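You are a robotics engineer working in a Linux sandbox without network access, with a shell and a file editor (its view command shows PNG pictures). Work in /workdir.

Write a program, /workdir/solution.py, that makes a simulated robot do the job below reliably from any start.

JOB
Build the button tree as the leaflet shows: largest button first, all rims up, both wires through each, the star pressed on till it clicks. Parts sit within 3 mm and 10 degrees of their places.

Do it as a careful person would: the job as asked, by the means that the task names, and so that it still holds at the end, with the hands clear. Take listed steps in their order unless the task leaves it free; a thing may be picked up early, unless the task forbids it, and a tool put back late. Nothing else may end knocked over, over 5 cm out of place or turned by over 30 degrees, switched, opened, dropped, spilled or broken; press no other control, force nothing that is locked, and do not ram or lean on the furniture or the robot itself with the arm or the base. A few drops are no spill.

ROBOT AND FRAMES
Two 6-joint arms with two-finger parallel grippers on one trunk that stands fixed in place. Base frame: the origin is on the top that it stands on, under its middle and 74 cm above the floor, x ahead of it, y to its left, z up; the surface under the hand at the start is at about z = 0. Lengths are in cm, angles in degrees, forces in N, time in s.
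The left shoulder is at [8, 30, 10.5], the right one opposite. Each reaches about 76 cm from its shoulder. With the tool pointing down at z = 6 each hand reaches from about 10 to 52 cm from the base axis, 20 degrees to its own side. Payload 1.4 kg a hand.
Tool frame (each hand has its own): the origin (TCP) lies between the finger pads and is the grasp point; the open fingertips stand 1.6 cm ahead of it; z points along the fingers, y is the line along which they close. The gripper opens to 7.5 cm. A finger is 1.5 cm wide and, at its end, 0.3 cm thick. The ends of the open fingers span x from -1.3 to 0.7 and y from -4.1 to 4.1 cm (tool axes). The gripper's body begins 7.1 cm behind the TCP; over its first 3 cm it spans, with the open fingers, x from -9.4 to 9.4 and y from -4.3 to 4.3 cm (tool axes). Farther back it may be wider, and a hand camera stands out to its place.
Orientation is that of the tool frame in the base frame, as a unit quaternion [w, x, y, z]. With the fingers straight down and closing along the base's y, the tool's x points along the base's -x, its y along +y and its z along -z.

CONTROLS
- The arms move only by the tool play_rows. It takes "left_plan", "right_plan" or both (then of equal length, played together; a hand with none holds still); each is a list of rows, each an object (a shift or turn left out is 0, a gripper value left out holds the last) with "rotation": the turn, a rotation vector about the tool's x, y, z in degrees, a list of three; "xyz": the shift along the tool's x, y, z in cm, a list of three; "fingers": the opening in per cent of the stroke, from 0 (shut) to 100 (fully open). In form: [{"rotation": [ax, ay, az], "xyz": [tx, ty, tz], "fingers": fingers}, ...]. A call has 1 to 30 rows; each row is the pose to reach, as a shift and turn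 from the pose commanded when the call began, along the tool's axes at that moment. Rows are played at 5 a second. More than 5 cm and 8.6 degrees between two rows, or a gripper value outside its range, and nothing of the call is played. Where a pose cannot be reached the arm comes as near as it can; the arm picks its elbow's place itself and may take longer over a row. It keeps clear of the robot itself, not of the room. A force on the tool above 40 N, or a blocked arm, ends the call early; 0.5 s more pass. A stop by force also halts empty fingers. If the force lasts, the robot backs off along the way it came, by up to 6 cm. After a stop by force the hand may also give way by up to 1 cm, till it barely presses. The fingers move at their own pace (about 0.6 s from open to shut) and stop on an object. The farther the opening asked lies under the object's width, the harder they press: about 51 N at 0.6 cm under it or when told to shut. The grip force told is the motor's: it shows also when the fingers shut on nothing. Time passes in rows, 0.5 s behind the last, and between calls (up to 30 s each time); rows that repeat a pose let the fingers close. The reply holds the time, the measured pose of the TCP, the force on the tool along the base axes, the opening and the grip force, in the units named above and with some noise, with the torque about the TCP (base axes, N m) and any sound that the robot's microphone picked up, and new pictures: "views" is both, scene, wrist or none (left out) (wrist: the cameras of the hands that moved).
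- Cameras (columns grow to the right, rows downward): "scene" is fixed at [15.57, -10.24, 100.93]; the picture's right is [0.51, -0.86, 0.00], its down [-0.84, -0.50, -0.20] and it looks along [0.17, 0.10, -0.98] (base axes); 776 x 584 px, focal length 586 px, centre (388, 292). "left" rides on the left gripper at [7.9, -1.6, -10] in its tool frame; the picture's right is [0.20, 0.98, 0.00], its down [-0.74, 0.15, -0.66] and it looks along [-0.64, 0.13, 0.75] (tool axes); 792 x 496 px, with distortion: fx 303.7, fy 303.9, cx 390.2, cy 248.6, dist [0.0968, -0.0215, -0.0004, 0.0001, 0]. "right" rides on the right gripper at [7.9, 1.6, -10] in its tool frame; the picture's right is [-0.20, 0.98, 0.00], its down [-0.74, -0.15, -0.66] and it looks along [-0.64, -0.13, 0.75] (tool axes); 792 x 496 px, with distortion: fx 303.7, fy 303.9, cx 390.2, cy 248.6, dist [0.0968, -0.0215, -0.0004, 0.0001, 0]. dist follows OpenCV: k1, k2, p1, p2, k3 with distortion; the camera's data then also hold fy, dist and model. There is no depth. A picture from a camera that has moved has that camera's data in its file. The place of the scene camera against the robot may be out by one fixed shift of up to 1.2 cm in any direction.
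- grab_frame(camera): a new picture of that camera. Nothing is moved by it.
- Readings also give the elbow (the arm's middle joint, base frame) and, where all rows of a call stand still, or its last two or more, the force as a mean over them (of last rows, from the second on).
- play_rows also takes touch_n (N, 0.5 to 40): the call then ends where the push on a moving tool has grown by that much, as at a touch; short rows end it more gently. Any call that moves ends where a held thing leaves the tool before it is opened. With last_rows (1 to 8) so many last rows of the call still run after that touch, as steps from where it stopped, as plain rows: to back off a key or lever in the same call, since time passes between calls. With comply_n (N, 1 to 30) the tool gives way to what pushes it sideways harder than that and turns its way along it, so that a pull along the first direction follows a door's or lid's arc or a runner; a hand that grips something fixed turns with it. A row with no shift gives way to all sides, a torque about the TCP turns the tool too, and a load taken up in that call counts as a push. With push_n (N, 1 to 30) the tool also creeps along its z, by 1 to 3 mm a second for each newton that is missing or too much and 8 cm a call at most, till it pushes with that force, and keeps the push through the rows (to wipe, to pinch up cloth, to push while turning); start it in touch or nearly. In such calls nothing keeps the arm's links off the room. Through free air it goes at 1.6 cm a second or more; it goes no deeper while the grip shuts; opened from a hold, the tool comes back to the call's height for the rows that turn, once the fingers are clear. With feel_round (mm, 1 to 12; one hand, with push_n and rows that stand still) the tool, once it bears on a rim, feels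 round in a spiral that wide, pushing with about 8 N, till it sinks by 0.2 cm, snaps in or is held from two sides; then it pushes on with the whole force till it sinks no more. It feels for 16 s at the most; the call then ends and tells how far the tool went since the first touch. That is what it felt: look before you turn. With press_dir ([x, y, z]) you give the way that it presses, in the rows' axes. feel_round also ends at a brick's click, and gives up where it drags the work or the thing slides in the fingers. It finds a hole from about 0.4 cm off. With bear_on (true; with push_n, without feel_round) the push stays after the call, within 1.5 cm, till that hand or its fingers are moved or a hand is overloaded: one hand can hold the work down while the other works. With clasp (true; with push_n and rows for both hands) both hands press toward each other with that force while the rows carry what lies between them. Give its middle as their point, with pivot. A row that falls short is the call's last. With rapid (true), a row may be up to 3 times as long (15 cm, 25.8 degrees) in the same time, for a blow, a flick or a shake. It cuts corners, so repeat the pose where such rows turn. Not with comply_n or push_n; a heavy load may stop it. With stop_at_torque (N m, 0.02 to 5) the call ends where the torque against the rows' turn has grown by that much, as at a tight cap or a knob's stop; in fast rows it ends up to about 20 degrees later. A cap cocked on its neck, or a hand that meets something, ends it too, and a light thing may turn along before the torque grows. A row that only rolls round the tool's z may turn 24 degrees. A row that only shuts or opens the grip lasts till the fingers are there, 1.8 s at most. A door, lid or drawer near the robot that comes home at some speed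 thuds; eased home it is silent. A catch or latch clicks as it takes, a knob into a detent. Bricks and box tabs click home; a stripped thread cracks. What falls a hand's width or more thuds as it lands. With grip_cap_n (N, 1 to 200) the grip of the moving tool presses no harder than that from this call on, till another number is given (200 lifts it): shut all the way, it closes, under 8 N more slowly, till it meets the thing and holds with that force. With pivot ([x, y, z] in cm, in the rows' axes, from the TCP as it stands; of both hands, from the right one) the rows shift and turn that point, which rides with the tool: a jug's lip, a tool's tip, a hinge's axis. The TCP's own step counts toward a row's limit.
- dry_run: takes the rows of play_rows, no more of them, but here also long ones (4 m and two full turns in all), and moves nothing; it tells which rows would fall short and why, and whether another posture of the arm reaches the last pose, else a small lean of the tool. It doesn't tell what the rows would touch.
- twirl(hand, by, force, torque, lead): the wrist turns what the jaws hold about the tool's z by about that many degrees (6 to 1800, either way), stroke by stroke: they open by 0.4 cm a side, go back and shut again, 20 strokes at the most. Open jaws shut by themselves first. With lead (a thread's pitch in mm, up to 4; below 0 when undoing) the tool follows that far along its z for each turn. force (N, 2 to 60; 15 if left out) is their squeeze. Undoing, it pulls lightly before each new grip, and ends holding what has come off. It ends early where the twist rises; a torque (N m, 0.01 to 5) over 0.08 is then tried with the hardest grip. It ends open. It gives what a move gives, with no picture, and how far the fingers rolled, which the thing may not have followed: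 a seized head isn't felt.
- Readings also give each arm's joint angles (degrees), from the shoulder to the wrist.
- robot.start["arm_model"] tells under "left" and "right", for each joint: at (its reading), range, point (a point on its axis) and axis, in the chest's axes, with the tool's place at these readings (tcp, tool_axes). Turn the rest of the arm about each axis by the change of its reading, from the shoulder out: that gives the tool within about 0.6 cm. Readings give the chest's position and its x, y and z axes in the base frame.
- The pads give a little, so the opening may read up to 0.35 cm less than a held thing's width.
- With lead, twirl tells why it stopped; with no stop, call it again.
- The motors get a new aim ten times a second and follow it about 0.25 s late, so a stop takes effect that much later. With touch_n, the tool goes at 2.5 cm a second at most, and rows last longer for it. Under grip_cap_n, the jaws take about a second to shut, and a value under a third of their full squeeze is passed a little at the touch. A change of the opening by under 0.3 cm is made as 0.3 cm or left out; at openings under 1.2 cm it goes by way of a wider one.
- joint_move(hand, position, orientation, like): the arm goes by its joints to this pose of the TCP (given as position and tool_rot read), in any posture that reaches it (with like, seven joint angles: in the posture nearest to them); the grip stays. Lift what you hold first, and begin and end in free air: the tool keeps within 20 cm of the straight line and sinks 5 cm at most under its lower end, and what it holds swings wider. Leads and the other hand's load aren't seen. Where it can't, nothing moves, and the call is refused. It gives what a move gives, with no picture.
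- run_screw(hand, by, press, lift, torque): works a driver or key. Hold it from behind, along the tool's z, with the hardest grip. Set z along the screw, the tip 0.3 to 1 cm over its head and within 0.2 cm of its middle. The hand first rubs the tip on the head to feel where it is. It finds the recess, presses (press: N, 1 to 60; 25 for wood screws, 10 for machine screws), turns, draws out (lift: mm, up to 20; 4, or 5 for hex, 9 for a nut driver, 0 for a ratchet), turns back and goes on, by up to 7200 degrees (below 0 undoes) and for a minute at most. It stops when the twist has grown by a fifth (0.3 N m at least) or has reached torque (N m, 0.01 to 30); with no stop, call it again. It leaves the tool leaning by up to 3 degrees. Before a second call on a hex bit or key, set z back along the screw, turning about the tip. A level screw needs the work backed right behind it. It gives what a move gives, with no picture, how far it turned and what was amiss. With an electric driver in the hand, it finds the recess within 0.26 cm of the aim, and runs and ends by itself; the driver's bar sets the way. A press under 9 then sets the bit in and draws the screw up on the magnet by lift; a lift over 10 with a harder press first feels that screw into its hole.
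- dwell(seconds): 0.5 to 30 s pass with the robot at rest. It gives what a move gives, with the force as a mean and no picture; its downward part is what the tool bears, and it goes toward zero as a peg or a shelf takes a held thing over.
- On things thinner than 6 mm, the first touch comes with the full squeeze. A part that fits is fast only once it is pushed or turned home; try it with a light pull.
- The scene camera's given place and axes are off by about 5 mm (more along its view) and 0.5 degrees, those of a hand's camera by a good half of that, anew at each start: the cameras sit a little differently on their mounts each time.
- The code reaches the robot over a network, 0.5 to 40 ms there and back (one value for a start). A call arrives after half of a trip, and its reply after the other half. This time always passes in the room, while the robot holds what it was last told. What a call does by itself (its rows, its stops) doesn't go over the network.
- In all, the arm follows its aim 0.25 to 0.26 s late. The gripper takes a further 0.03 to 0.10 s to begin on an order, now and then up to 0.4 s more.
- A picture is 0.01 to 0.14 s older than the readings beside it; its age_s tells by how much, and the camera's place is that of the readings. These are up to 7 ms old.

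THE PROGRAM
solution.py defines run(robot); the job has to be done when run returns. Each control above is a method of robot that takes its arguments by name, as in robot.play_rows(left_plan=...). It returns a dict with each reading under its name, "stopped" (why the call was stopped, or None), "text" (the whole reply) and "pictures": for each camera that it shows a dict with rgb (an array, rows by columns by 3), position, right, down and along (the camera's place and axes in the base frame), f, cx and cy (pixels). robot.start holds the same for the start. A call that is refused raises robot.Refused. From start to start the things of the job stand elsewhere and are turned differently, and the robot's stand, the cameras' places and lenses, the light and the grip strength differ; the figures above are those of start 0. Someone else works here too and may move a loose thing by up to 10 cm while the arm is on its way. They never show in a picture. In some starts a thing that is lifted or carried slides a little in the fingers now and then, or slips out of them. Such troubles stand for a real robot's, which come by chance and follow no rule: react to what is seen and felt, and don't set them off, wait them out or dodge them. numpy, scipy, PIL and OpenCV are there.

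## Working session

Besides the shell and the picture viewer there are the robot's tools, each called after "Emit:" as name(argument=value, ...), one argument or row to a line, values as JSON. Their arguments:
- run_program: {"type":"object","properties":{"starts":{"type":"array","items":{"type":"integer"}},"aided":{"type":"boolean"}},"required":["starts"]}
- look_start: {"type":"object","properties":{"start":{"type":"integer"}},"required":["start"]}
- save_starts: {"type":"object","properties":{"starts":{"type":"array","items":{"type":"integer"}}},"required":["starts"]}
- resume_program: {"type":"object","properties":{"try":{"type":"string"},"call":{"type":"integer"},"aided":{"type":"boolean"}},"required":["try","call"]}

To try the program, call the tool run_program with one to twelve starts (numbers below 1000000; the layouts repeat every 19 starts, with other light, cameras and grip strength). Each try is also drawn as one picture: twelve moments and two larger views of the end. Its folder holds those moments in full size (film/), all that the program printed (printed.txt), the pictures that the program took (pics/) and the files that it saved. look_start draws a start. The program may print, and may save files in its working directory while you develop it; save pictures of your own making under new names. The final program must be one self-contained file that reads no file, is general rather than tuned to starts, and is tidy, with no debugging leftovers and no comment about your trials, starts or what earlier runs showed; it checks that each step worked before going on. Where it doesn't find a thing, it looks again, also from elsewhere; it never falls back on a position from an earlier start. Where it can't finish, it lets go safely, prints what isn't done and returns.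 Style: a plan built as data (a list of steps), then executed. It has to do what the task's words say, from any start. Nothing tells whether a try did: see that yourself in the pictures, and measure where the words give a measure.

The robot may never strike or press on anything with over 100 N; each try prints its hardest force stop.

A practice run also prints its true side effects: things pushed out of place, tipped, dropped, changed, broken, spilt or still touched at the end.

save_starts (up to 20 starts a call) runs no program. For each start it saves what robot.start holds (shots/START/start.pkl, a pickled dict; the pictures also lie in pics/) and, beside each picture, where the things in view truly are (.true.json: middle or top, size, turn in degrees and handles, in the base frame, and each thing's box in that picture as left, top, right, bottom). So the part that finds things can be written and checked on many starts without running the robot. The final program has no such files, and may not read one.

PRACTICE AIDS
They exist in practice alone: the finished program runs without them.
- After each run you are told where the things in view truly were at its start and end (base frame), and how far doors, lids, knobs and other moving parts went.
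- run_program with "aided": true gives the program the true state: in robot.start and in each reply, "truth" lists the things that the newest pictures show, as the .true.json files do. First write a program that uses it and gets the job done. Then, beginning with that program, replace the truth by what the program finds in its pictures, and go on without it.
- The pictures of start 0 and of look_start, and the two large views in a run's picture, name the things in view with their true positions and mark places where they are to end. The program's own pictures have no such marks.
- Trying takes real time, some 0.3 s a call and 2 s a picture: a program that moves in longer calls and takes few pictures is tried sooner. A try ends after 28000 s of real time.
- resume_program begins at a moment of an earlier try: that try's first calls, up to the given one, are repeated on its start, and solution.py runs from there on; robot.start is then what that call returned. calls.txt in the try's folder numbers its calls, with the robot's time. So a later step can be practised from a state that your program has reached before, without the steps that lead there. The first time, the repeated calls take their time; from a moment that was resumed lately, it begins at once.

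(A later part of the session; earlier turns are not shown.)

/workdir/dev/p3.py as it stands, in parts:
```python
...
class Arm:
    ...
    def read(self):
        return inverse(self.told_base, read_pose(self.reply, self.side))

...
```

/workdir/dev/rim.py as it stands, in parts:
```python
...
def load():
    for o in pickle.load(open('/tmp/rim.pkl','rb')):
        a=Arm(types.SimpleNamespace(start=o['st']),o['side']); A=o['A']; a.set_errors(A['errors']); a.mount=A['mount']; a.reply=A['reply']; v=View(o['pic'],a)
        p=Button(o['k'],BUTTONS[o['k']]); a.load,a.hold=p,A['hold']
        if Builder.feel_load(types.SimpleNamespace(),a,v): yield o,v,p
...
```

```bash
cd /workdir/runs/035_start505 && ls | head; ls pics | wc -l; ls pics | sed -n 60,64p; sed -n 95,108p calls.txt | cut -c1-170; cd ..; for d in 035*; do echo -n "$d snap:$(grep -ci 'snap\|click' $d/calls.txt) "; done; cat 035_start505/pics/$(ls 035_start505/pics | grep json | sed -n 40p) | head -c 500
```

```text
calls.txt
film
film.png
pics
printed.txt
solution.py
340
084_left.png
087_right.json
087_right.png
088_left.json
088_left.png
95 169.1 s grab_frame
96 169.1 s grab_frame
97 173.7 s play_rows
98 178.2 s play_rows
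99 178.2 s grab_frame
100 178.6 s grab_frame
101 180.2 s play_rows
102 180.9 s play_rows
103 180.9 s grab_frame
104 182.3 s play_rows
105 183.0 s play_rows
106 183.7 s play_rows
107 184.4 s play_rows
108 185.1 s play_rows
035_start500 snap:0 035_start501 snap:0 035_start502 snap:0 035_start503 snap:0 035_start504 snap:0 035_start505 snap:0 035_start506 snap:0 035_start507 snap:0 035_start508 snap:0 035_start509 snap:0 {"position": [7.73, -9.39, 12.66], "right": [0.3317, 0.9284, -0.168], "down": [0.436, 0.0071, 0.8999], "along": [0.8366, -0.3718, -0.4024], "f": 303.7, "cx": 390.2, "cy": 248.6, "fy": 303.9, "dist": [0.0968, -0.0215, -0.0004, 0.0001, 0], "model": "radial", "age_s": 0.028}
```

View /workdir/runs/035_start505/film.png

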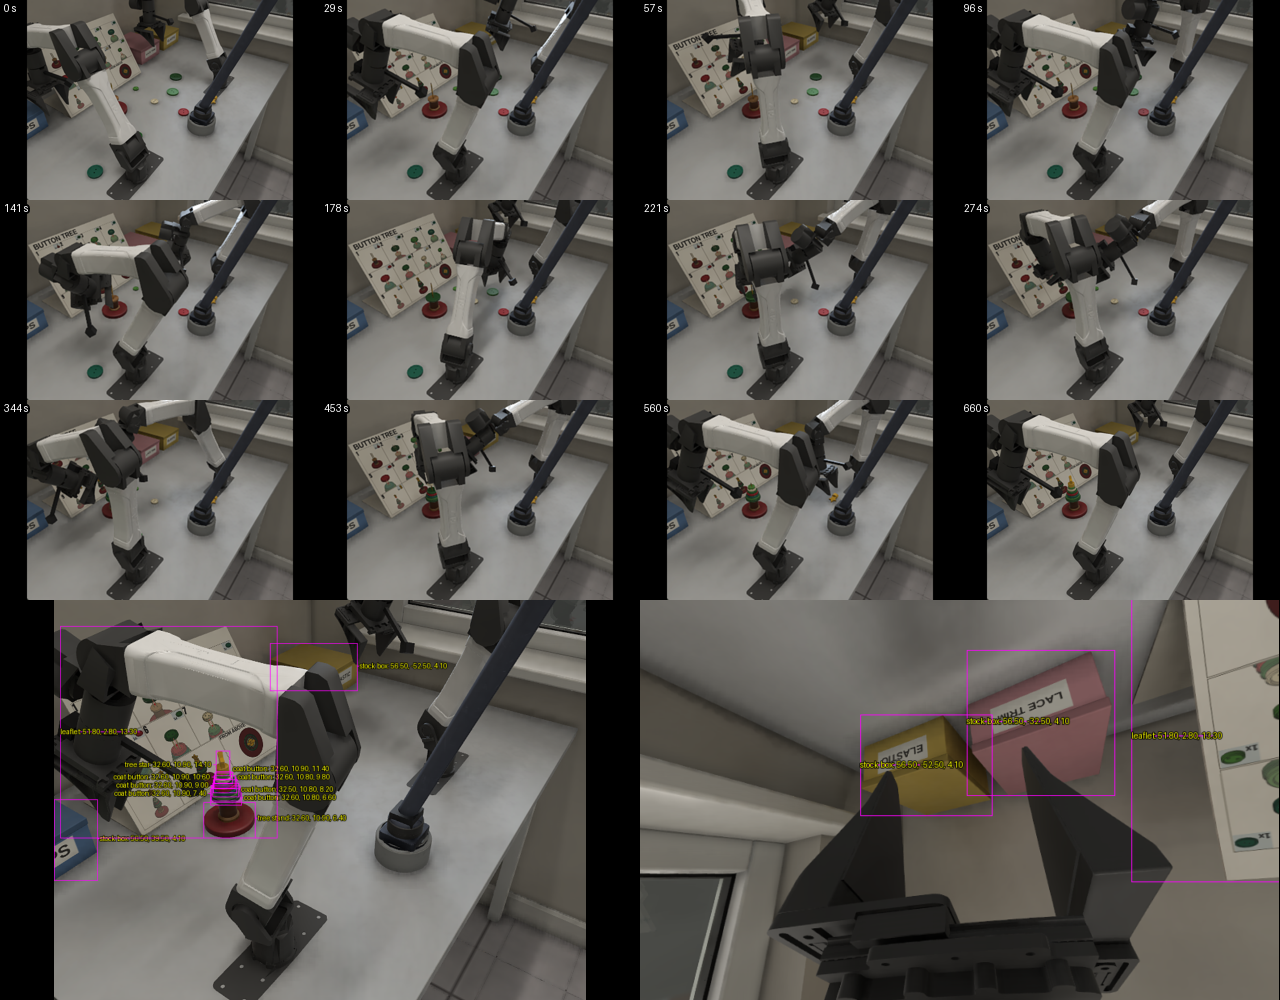

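```bash
cd /workdir/dev && cat > rims.py <<'E'
# each button on the tree just after it was let go: python3 rims.py RUN "start:x,y ..."
import sys,glob,json,os,numpy as np,cv2
rows=[]
for item in sys.argv[2].split():
    s,xy=item.split(':'); xy=[float(v) for v in xy.split(',')]; d=f'/workdir/runs/{sys.argv[1]}_start{s}/pics'
    P=sorted((int(os.path.basename(f).split('_')[0]),f) for f in glob.glob(d+'/*.json') if 'scene' not in f); J={n:(f,json.load(open(f))) for n,f in P if n}
    def cam(j,p):
        v=np.array(p)-j['position']; l=np.array([v@j[k] for k in('right','down','along')]); u=l[:2]/l[2]; r=u@u
        return u*(1+.0968*r-.0215*r*r)*j['f']+[j['cx'],j['cy']],np.linalg.norm(v)
    near=lambda n:n in J and cam(J[n][1],xy+[13])[1]<24 and J[n][1]['position'][2]>20
    ns=sorted(J); pairs=[n for n in ns if n+1 in J and n-1 not in J and (near(n) or near(n+1))]
    checks=[n for n in pairs if not any(m in pairs for m in [k for k in ns if k>n+1][:1])]
    checks=[n for n in checks if 'left' in J[n][0] and max(J[m][1]['position'][2] for m in(n,n+1))>20]
    print(s,len(checks),checks); ims=[]
    for k,n in enumerate(checks[:8]):
        p=xy+[7+.8*k+(k==7)*1.5]; f,j=J[max((n,n+1),key=lambda m:(J[m][1]['position'][2]-13)/cam(J[m][1],p)[1])]; px,dist=cam(j,p); R=int((4.3-.27*k+(k==7)*2)*304/dist)
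        im=cv2.getRectSubPix(cv2.imread(f[:-4]+'png'),(2*R,2*R),tuple(map(float,px))); ims.append(cv2.resize(im,(140,140),interpolation=cv2.INTER_CUBIC)[::-1,::-1].copy())
    ims+=[np.zeros((140,140,3),np.uint8)]*(8-len(ims)); row=np.hstack(ims); cv2.putText(row,s,(2,14),0,.5,(0,255,255),1); rows.append(row)
cv2.imwrite('/tmp/rims.png',np.vstack(rows))
E
python3 rims.py 035 "500:31.1,4.5 501:26.4,5.7 502:42.8,-16.9 503:37.2,8.2 504:23.6,7.7 505:32.6,10.9 506:18.1,5 507:39.8,2.2 508:29.1,6.6 509:16.8,6.7"
```

```text
500 11 [90, 178, 219, 237, 297, 369, 384, 451, 495, 509, 583]
501 11 [84, 145, 199, 231, 249, 318, 362, 378, 428, 443, 530]
502 10 [87, 142, 219, 281, 359, 413, 495, 515, 521, 592]
503 11 [90, 154, 200, 216, 253, 271, 318, 332, 389, 442, 564]
504 12 [76, 106, 141, 166, 215, 260, 277, 321, 336, 387, 443, 571]
505 11 [115, 174, 257, 318, 365, 417, 431, 478, 489, 558, 615]
506 10 [82, 155, 191, 211, 263, 321, 384, 400, 466, 564]
507 13 [87, 156, 196, 220, 259, 281, 352, 392, 409, 443, 462, 564, 578]
508 13 [98, 157, 211, 232, 293, 350, 388, 404, 447, 463, 485, 494, 537]
509 10 [95, 132, 150, 189, 209, 274, 334, 394, 456, 531]
```

View /tmp/rims.png

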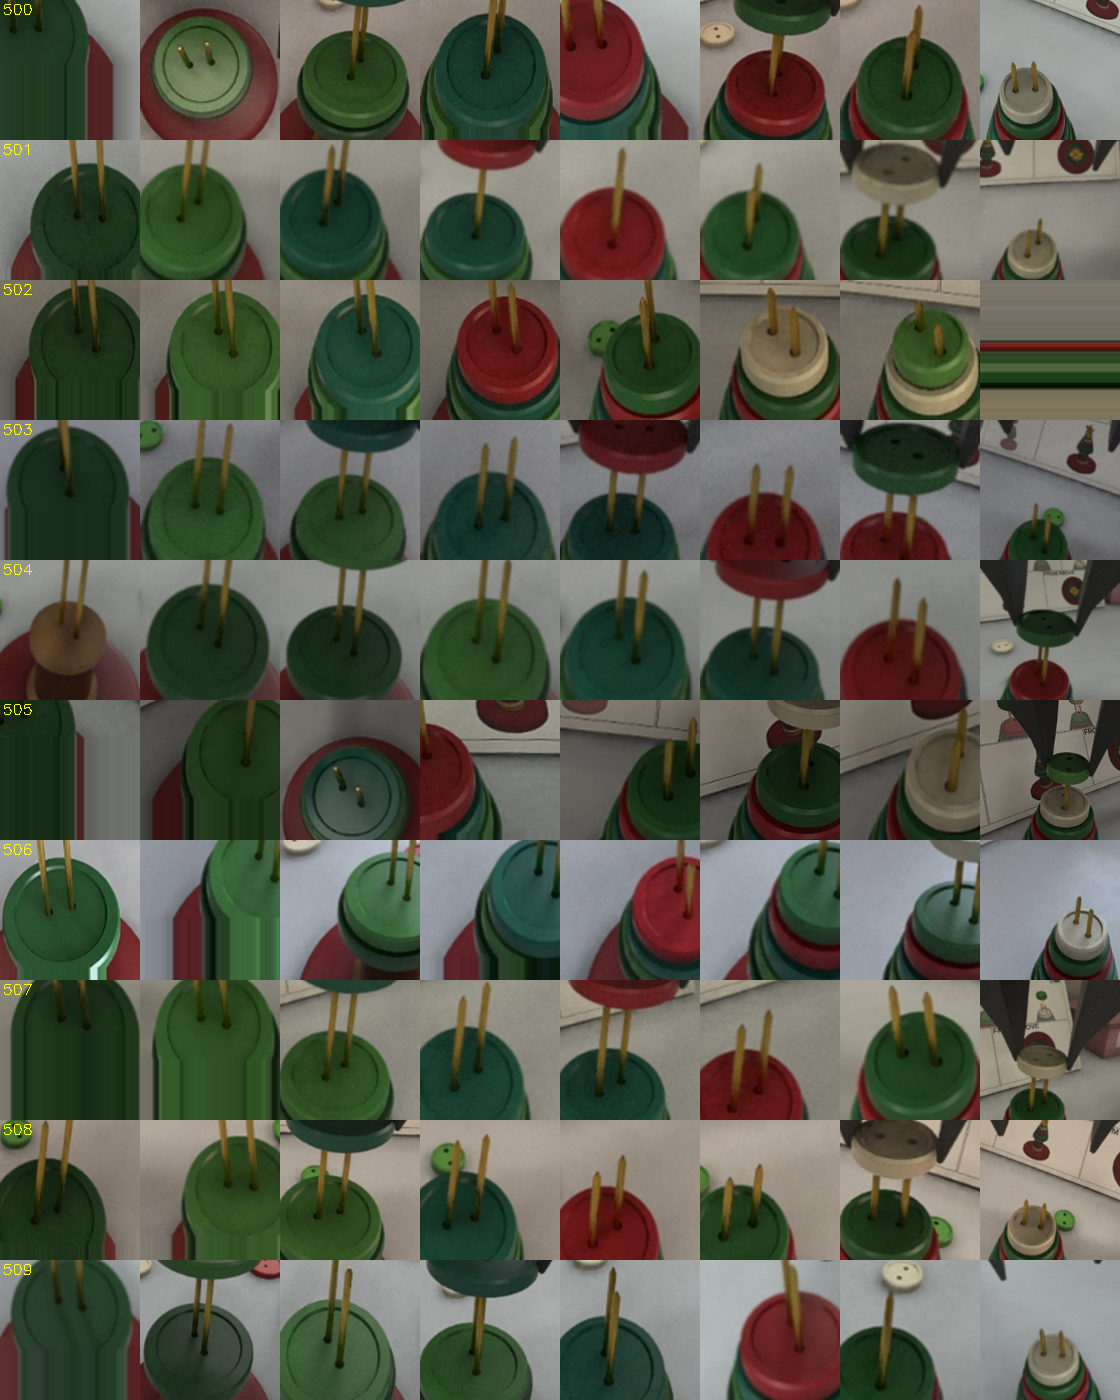

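```bash
cd /workdir/dev && python3 - <<'E'
s=open('rims.py').read()
a=s.index("    ns=sorted(J)"); b=s.index("    print(s,len(checks)")
s=s[:a]+'''    T={int(l.split()[0]):float(l.split()[1]) for l in open(d+'/../calls.txt') if l.split()[0].isdigit()}
    pairs=[n for n in sorted(J) if n+1 in J and J[n][0][-8:]!=J[n+1][0][-8:] and min(cam(J[m][1],xy+[13])[1] for m in(n,n+1))<22 and max(cam(J[m][1],xy+[13])[1] for m in(n,n+1))<50]
    checks=[n for n,m in zip(pairs,pairs[1:]+[None]) if m is None or T[m]-T[n]>17]
    if len(checks)>8: checks=[n for n in checks if any(0<T[n]-T[m]<17 for m in pairs) and max(J[m][1]['position'][2] for m in(n,n+1))>21]
'''+s[b:]
s=s.replace("checks[:8]","checks[:7]+checks[-1:]").replace("R=int((4.3-.27*k+(k==7)*2)*304/dist)","R=int((4.6-.27*k+(k==7)*3)*304/dist)")
s=s.replace("key=lambda m:(J[m][1]['position'][2]-13)/cam(J[m][1],p)[1])]","key=lambda m:(J[m][1]['position'][2]-p[2])/cam(J[m][1],p)[1]*(1 if k<7 else -1)-(abs(cam(J[m][1],p)[0][1]-248)>235))]")
s=s.replace("(140,140)","(150,150)").replace("(140,140,3)","(150,150,3)").replace("ims.append(cv2.resize(im,","ims.append(cv2.resize(cv2.convertScaleAbs(im,alpha=1.35),")
open('rims.py','w').write(s)
E
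python3 rims.py 035 "500:31.1,4.5 501:26.4,5.7 502:42.8,-16.9 503:37.2,8.2 504:23.6,7.7 505:32.6,10.9 506:18.1,5 507:39.8,2.2 508:29.1,6.6 509:16.8,6.7"
```

```text
Traceback (most recent call last):
  File "/workdir/dev/rims.py", line 13, in <module>
    checks=[n for n,m in zip(pairs,pairs[1:]+[None]) if m is None or T[m]-T[n]>17]
                                                                     ~^^^
KeyError: 556
```

View /tmp/rims.png

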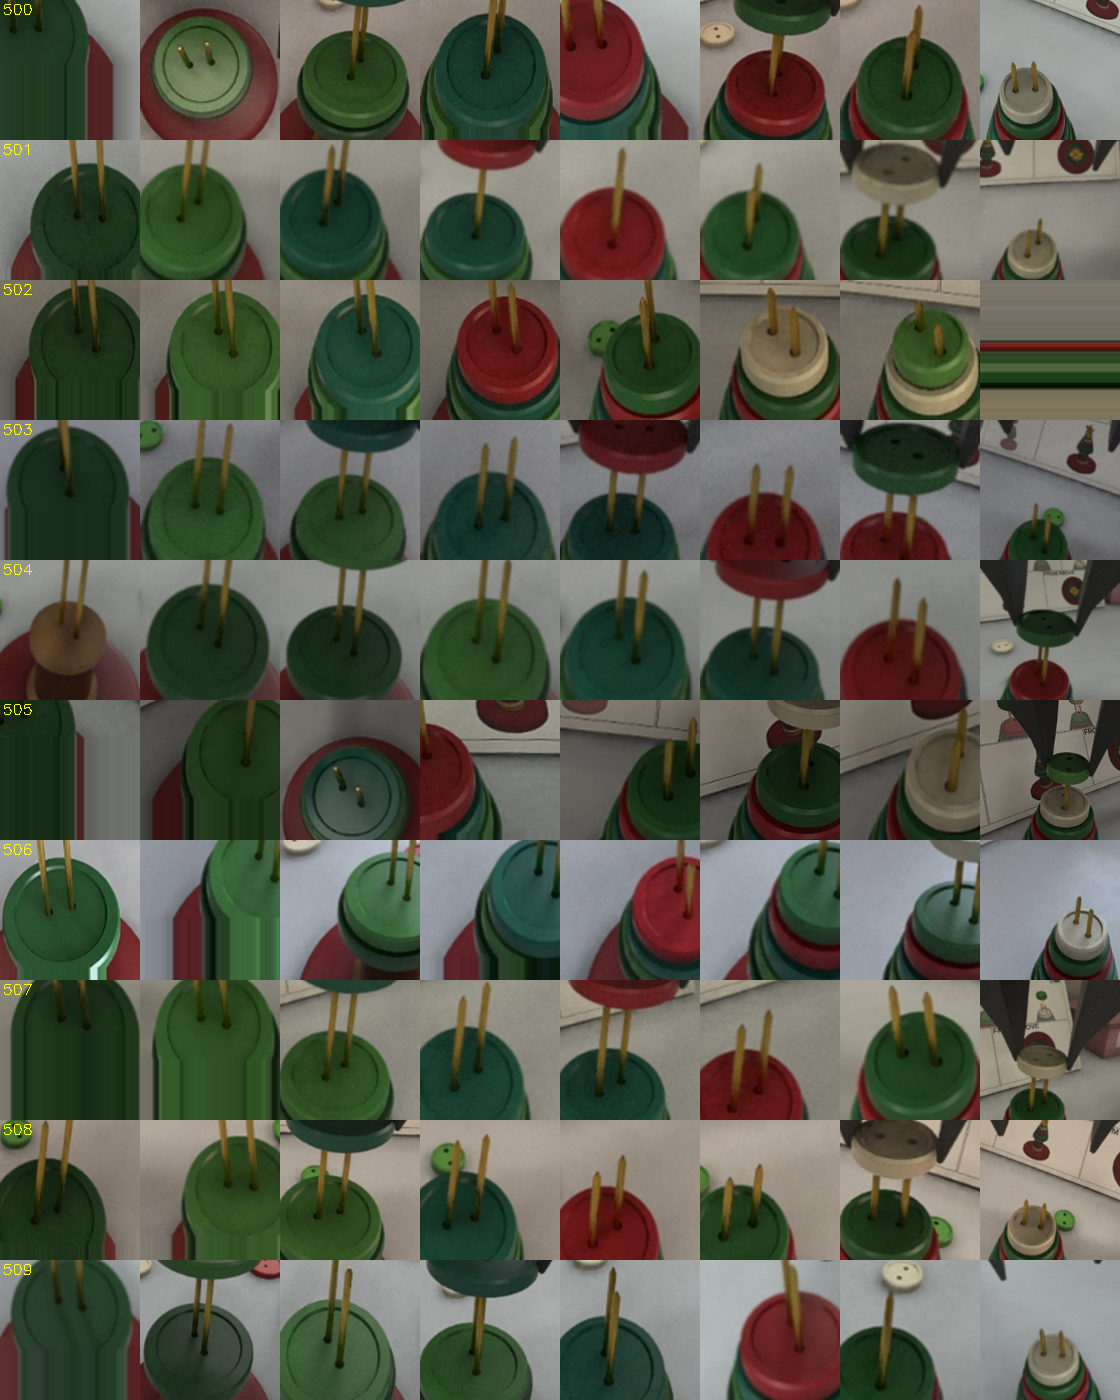

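```bash
cd /workdir; cat dev/rims.py; ls; ls -d */ | head -50; cmp solution.py dev/final_v1.py && echo same
```

```text
# each button on the tree just after it was let go: python3 rims.py RUN "start:x,y ..."
import sys,glob,json,os,numpy as np,cv2
rows=[]
for item in sys.argv[2].split():
    s,xy=item.split(':'); xy=[float(v) for v in xy.split(',')]; d=f'/workdir/runs/{sys.argv[1]}_start{s}/pics'
    P=sorted((int(os.path.basename(f).split('_')[0]),f) for f in glob.glob(d+'/*.json') if 'scene' not in f); J={n:(f,json.load(open(f))) for n,f in P if n}
    def cam(j,p):
        v=np.array(p)-j['position']; l=np.array([v@j[k] for k in('right','down','along')]); u=l[:2]/l[2]; r=u@u
        return u*(1+.0968*r-.0215*r*r)*j['f']+[j['cx'],j['cy']],np.linalg.norm(v)
    near=lambda n:n in J and cam(J[n][1],xy+[13])[1]<24 and J[n][1]['position'][2]>20
    T={int(l.split()[0]):float(l.split()[1]) for l in open(d+'/../calls.txt') if l.split()[0].isdigit()}
    pairs=[n for n in sorted(J) if n+1 in J and J[n][0][-8:]!=J[n+1][0][-8:] and min(cam(J[m][1],xy+[13])[1] for m in(n,n+1))<22 and max(cam(J[m][1],xy+[13])[1] for m in(n,n+1))<50]
    checks=[n for n,m in zip(pairs,pairs[1:]+[None]) if m is None or T[m]-T[n]>17]
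    if len(checks)>8: checks=[n for n in checks if any(0<T[n]-T[m]<17 for m in pairs) and max(J[m][1]['position'][2] for m in(n,n+1))>21]
    print(s,len(checks),checks); ims=[]
    for k,n in enumerate(checks[:7]+checks[-1:]):
        p=xy+[7+.8*k+(k==7)*1.5]; f,j=J[max((n,n+1),key=lambda m:(J[m][1]['position'][2]-p[2])/cam(J[m][1],p)[1]*(1 if k<7 else -1)-(abs(cam(J[m][1],p)[0][1]-248)>235))]; px,dist=cam(j,p); R=int((4.6-.27*k+(k==7)*3)*304/dist)
        im=cv2.getRectSubPix(cv2.imread(f[:-4]+'png'),(2*R,2*R),tuple(map(float,px))); ims.append(cv2.resize(cv2.convertScaleAbs(im,alpha=1.35),(150,150),interpolation=cv2.INTER_CUBIC)[::-1,::-1].copy())
    ims+=[np.zeros((150,150,3),np.uint8)]*(8-len(ims)); row=np.hstack(ims); cv2.putText(row,s,(2,14),0,.5,(0,255,255),1); rows.append(row)
cv2.imwrite('/tmp/rims.png',np.vstack(rows))
__pycache__
dev
mb
mb_old
mt
pics
runs
sb
shots
solution.py
start0
stb
__pycache__/
dev/
mb/
mb_old/
mt/
pics/
runs/
sb/
shots/
start0/
stb/
same
```

```bash
cd /workdir; ls runs | tail -15; d=runs/035_start500; ls $d; head -30 $d/calls.txt; grep -c grab_frame $d/calls.txt; ls $d/pics | grep -c png; ls $d/pics | head -20; cat $d/pics/$(ls $d/pics | grep json | sed -n 8p)
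```

```text
034_start416
034_start417
034_start418
034_start419
034_start420
035_start500
035_start501
035_start502
035_start503
035_start504
035_start505
035_start506
035_start507
035_start508
035_start509
calls.txt
film
film.png
pics
printed.txt
solution.py
1 2.6 s play_rows
2 5.8 s play_rows
3 5.8 s grab_frame
4 10.1 s play_rows
5 10.1 s grab_frame
6 14.5 s play_rows
7 14.5 s grab_frame
8 18.1 s play_rows
9 18.1 s grab_frame
10 22.3 s play_rows
11 22.3 s grab_frame
12 26.2 s play_rows
13 29.0 s play_rows
14 29.0 s grab_frame
15 32.5 s play_rows
16 32.5 s grab_frame
17 37.9 s play_rows
18 37.9 s grab_frame
19 42.0 s play_rows
20 42.0 s grab_frame
21 45.4 s play_rows
22 45.4 s grab_frame
23 60.0 s play_rows
24 62.5 s play_rows
25 62.5 s grab_frame
26 63.8 s grab_frame
27 65.6 s play_rows
28 65.6 s grab_frame
29 67.0 s play_rows
30 67.7 s play_rows
160
163
000_left.json
000_left.png
000_right.json
000_right.png
000_scene.json
000_scene.png
004_left.json
004_left.png
006_left.json
006_left.png
009_left.json
009_left.png
011_left.json
011_left.png
014_left.json
014_left.png
018_right.json
018_right.png
020_right.json
020_right.png
{"position": [25.69, 34.98, 24.55], "right": [0.8819, 0.4613, -0.0975], "down": [0.2309, -0.2425, 0.9423], "along": [0.411, -0.8534, -0.3204], "f": 303.7, "cx": 390.2, "cy": 248.6, "fy": 303.9, "dist": [0.0968, -0.0215, -0.0004, 0.0001, 0], "model": "radial", "age_s": 0.09}
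```

```bash
cd /workdir/dev; python3 - <<'E'
s=open('rims.py').read()
old=s[s.index("    T={int"):s.index("    pairs=")]
new="""    G=[float(l.split()[1]) for l in open(d+'/../calls.txt') if 'grab_frame' in l]
    N=sorted(int(os.path.basename(f).split('_')[0]) for f in glob.glob(d+'/*.json') if not os.path.basename(f).startswith('000')); assert len(N)==len(G),(len(N),len(G)); T=dict(zip(N,G))
"""
open('rims.py','w').write(s.replace(old,new))
E
rm -f /tmp/rims.png; python3 rims.py 035 "500:31.1,4.5 501:26.4,5.7 502:42.8,-16.9 503:37.2,8.2 504:23.6,7.7 505:32.6,10.9 506:18.1,5 507:39.8,2.2 508:29.1,6.6 509:16.8,6.7"; ls -l /tmp/rims.png; cat ../runs/035_start500/printed.txt
```

```text
500 8 [90, 178, 237, 297, 384, 451, 509, 583]
501 8 [84, 145, 199, 249, 318, 378, 443, 530]
502 9 [87, 142, 219, 281, 359, 413, 495, 521, 592]
503 9 [90, 154, 216, 271, 332, 389, 442, 478, 564]
504 7 [166, 215, 277, 336, 387, 443, 571]
505 8 [115, 174, 257, 318, 365, 431, 489, 615]
506 9 [82, 155, 211, 263, 321, 400, 466, 492, 564]
507 8 [87, 156, 220, 281, 352, 409, 462, 578]
508 9 [98, 157, 232, 293, 350, 404, 463, 494, 537]
509 8 [95, 150, 209, 274, 334, 394, 456, 531]
-rw-r--r-- 1 agent agent 2808639 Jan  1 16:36 /tmp/rims.png
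thread the 3.8 cm button: the left arm was stopped: stopped in row 4 (left hand): the held thing left the tool; the commanded pose is now the measured one
The button tree is built.
```

View /tmp/rims.png

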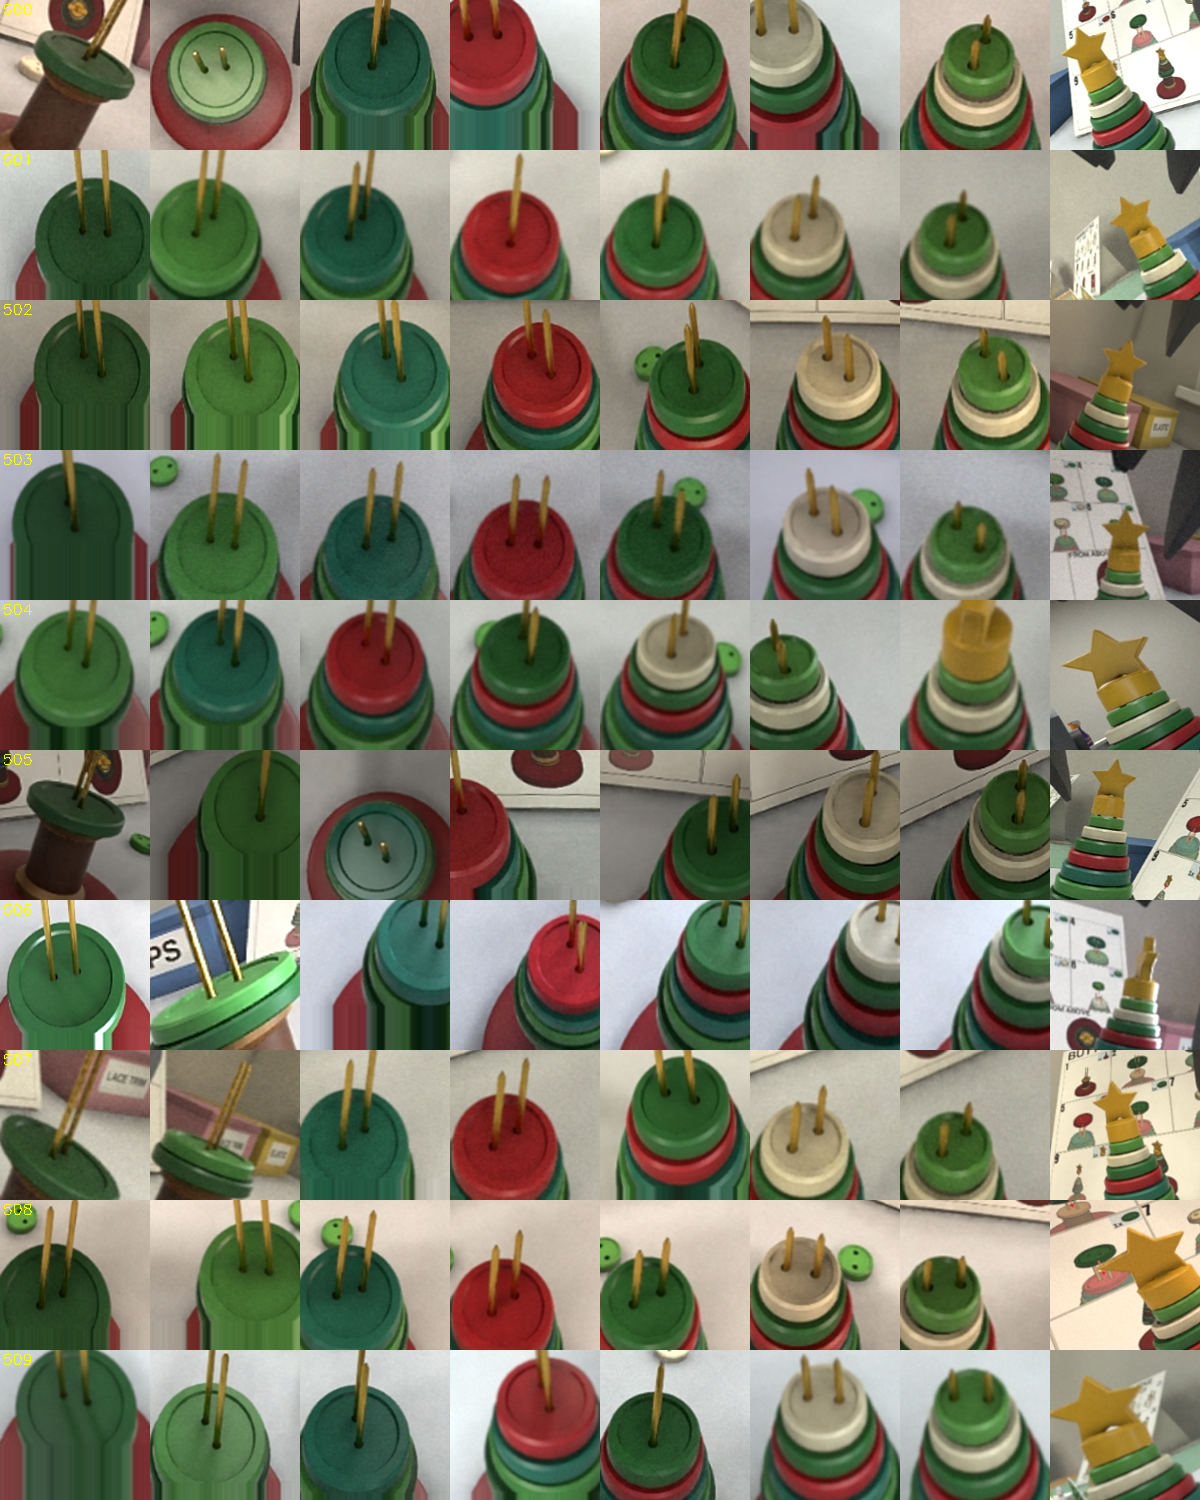

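```bash
cd /workdir/dev; cat > rims2.py <<'E'
import sys,glob,json,os,numpy as np,cv2
def cam(j,p):
    v=np.array(p)-j['position']; l=np.array([v@j[k] for k in('right','down','along')]); u=l[:2]/l[2]; r=u@u
    return u*(1+.0968*r-.0215*r*r)*j['f']+[j['cx'],j['cy']],np.linalg.norm(v),l[2]
items=[(504,(23.6,7.7),0,70,166),(503,(37.2,8.2),0,89,154),(506,(18.1,5),1,154,211),(506,(18.1,5),5,399,466),(507,(39.8,2.2),1,155,220),(509,(16.8,6.7),0,94,150)]
rows=[]
for s,xy,k,a,b in items:
    p=list(xy)+[7+.8*k]; c=[]
    for f in glob.glob(f'/workdir/runs/035_start{s}/pics/*.json'):
        n=int(os.path.basename(f).split('_')[0])
        if not a<=n<b or 'scene' in f: continue
        j=json.load(open(f)); px,d,z=cam(j,p)
        if z>0 and 20<px[0]<772 and 10<px[1]<486 and d<32: c.append((n,f,px,d,(j['position'][2]-p[2])/d))
    c=sorted(sorted(c,key=lambda t:-t[4]/t[3])[:14]); c=c[:7] if s!=504 else c[::2]
    ims=[]
    for n,f,px,d,e in c:
        R=int((4.6-.27*k)*304/d); im=cv2.getRectSubPix(cv2.imread(f[:-4]+'png'),(2*R,2*R),tuple(map(float,px)))
        im=cv2.resize(cv2.convertScaleAbs(im,alpha=200/np.percentile(im,90)),(220,220),interpolation=cv2.INTER_CUBIC)[::-1,::-1].copy()
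        cv2.putText(im,f'{s} b{k} #{n}',(2,14),0,.5,(255,0,255),1); ims.append(im)
    rows.append(np.hstack(ims+[np.zeros((220,220,3),np.uint8)]*(7-len(ims))))
cv2.imwrite('/tmp/rims2.png',np.vstack(rows))
E
python3 rims2.py; ls -l /tmp/rims2.png; for s in 500 501 502 503 504 505 506 507 508 509; do echo "== $s"; cat ../runs/035_start$s/printed.txt; cmp ../runs/035_start$s/solution.py ../solution.py; done
```

```text
-rw-r--r-- 1 agent agent 2698972 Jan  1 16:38 /tmp/rims2.png
== 500
thread the 3.8 cm button: the left arm was stopped: stopped in row 4 (left hand): the held thing left the tool; the commanded pose is now the measured one
The button tree is built.
== 501
The button tree is built.
== 502
The button tree is built.
== 503
The button tree is built.
== 504
press the star on: the left arm was stopped: stopped in row 16 (left hand): the held thing left the tool; the commanded pose is now the measured one
The button tree is built.
== 505
thread the 4.8 cm button: the left arm was stopped: stopped in row 6 (left hand): the held thing left the tool; the commanded pose is now the measured one
The button tree is built.
== 506
thread the 3.2 cm button: the left arm was stopped: stopped in row 7 (left hand): the held thing left the tool; the commanded pose is now the measured one
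The button tree is built.
== 507
press the star on: the right arm was stopped: stopped in row 8 (right hand): the held thing left the tool; the commanded pose is now the measured one
The button tree is built.
== 508
The button tree is built.
== 509
The button tree is built.
```

View /tmp/rims2.png

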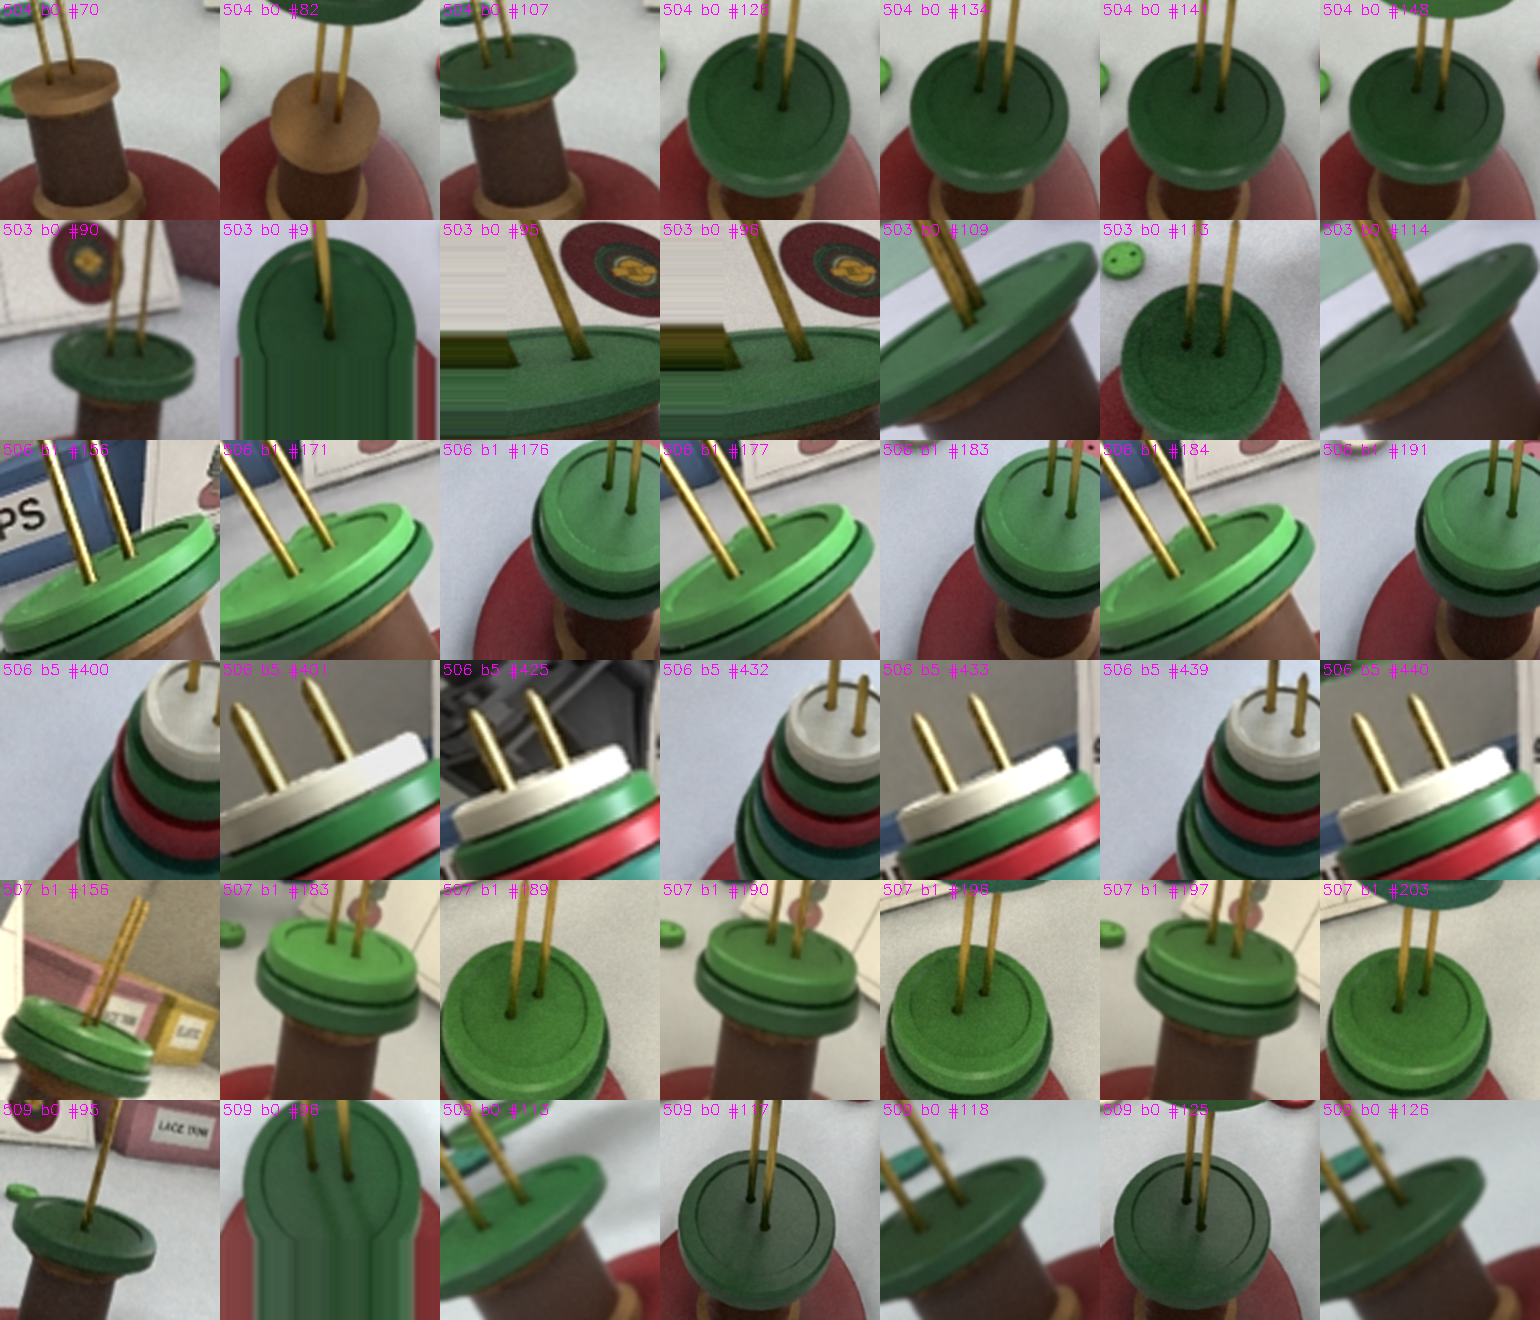

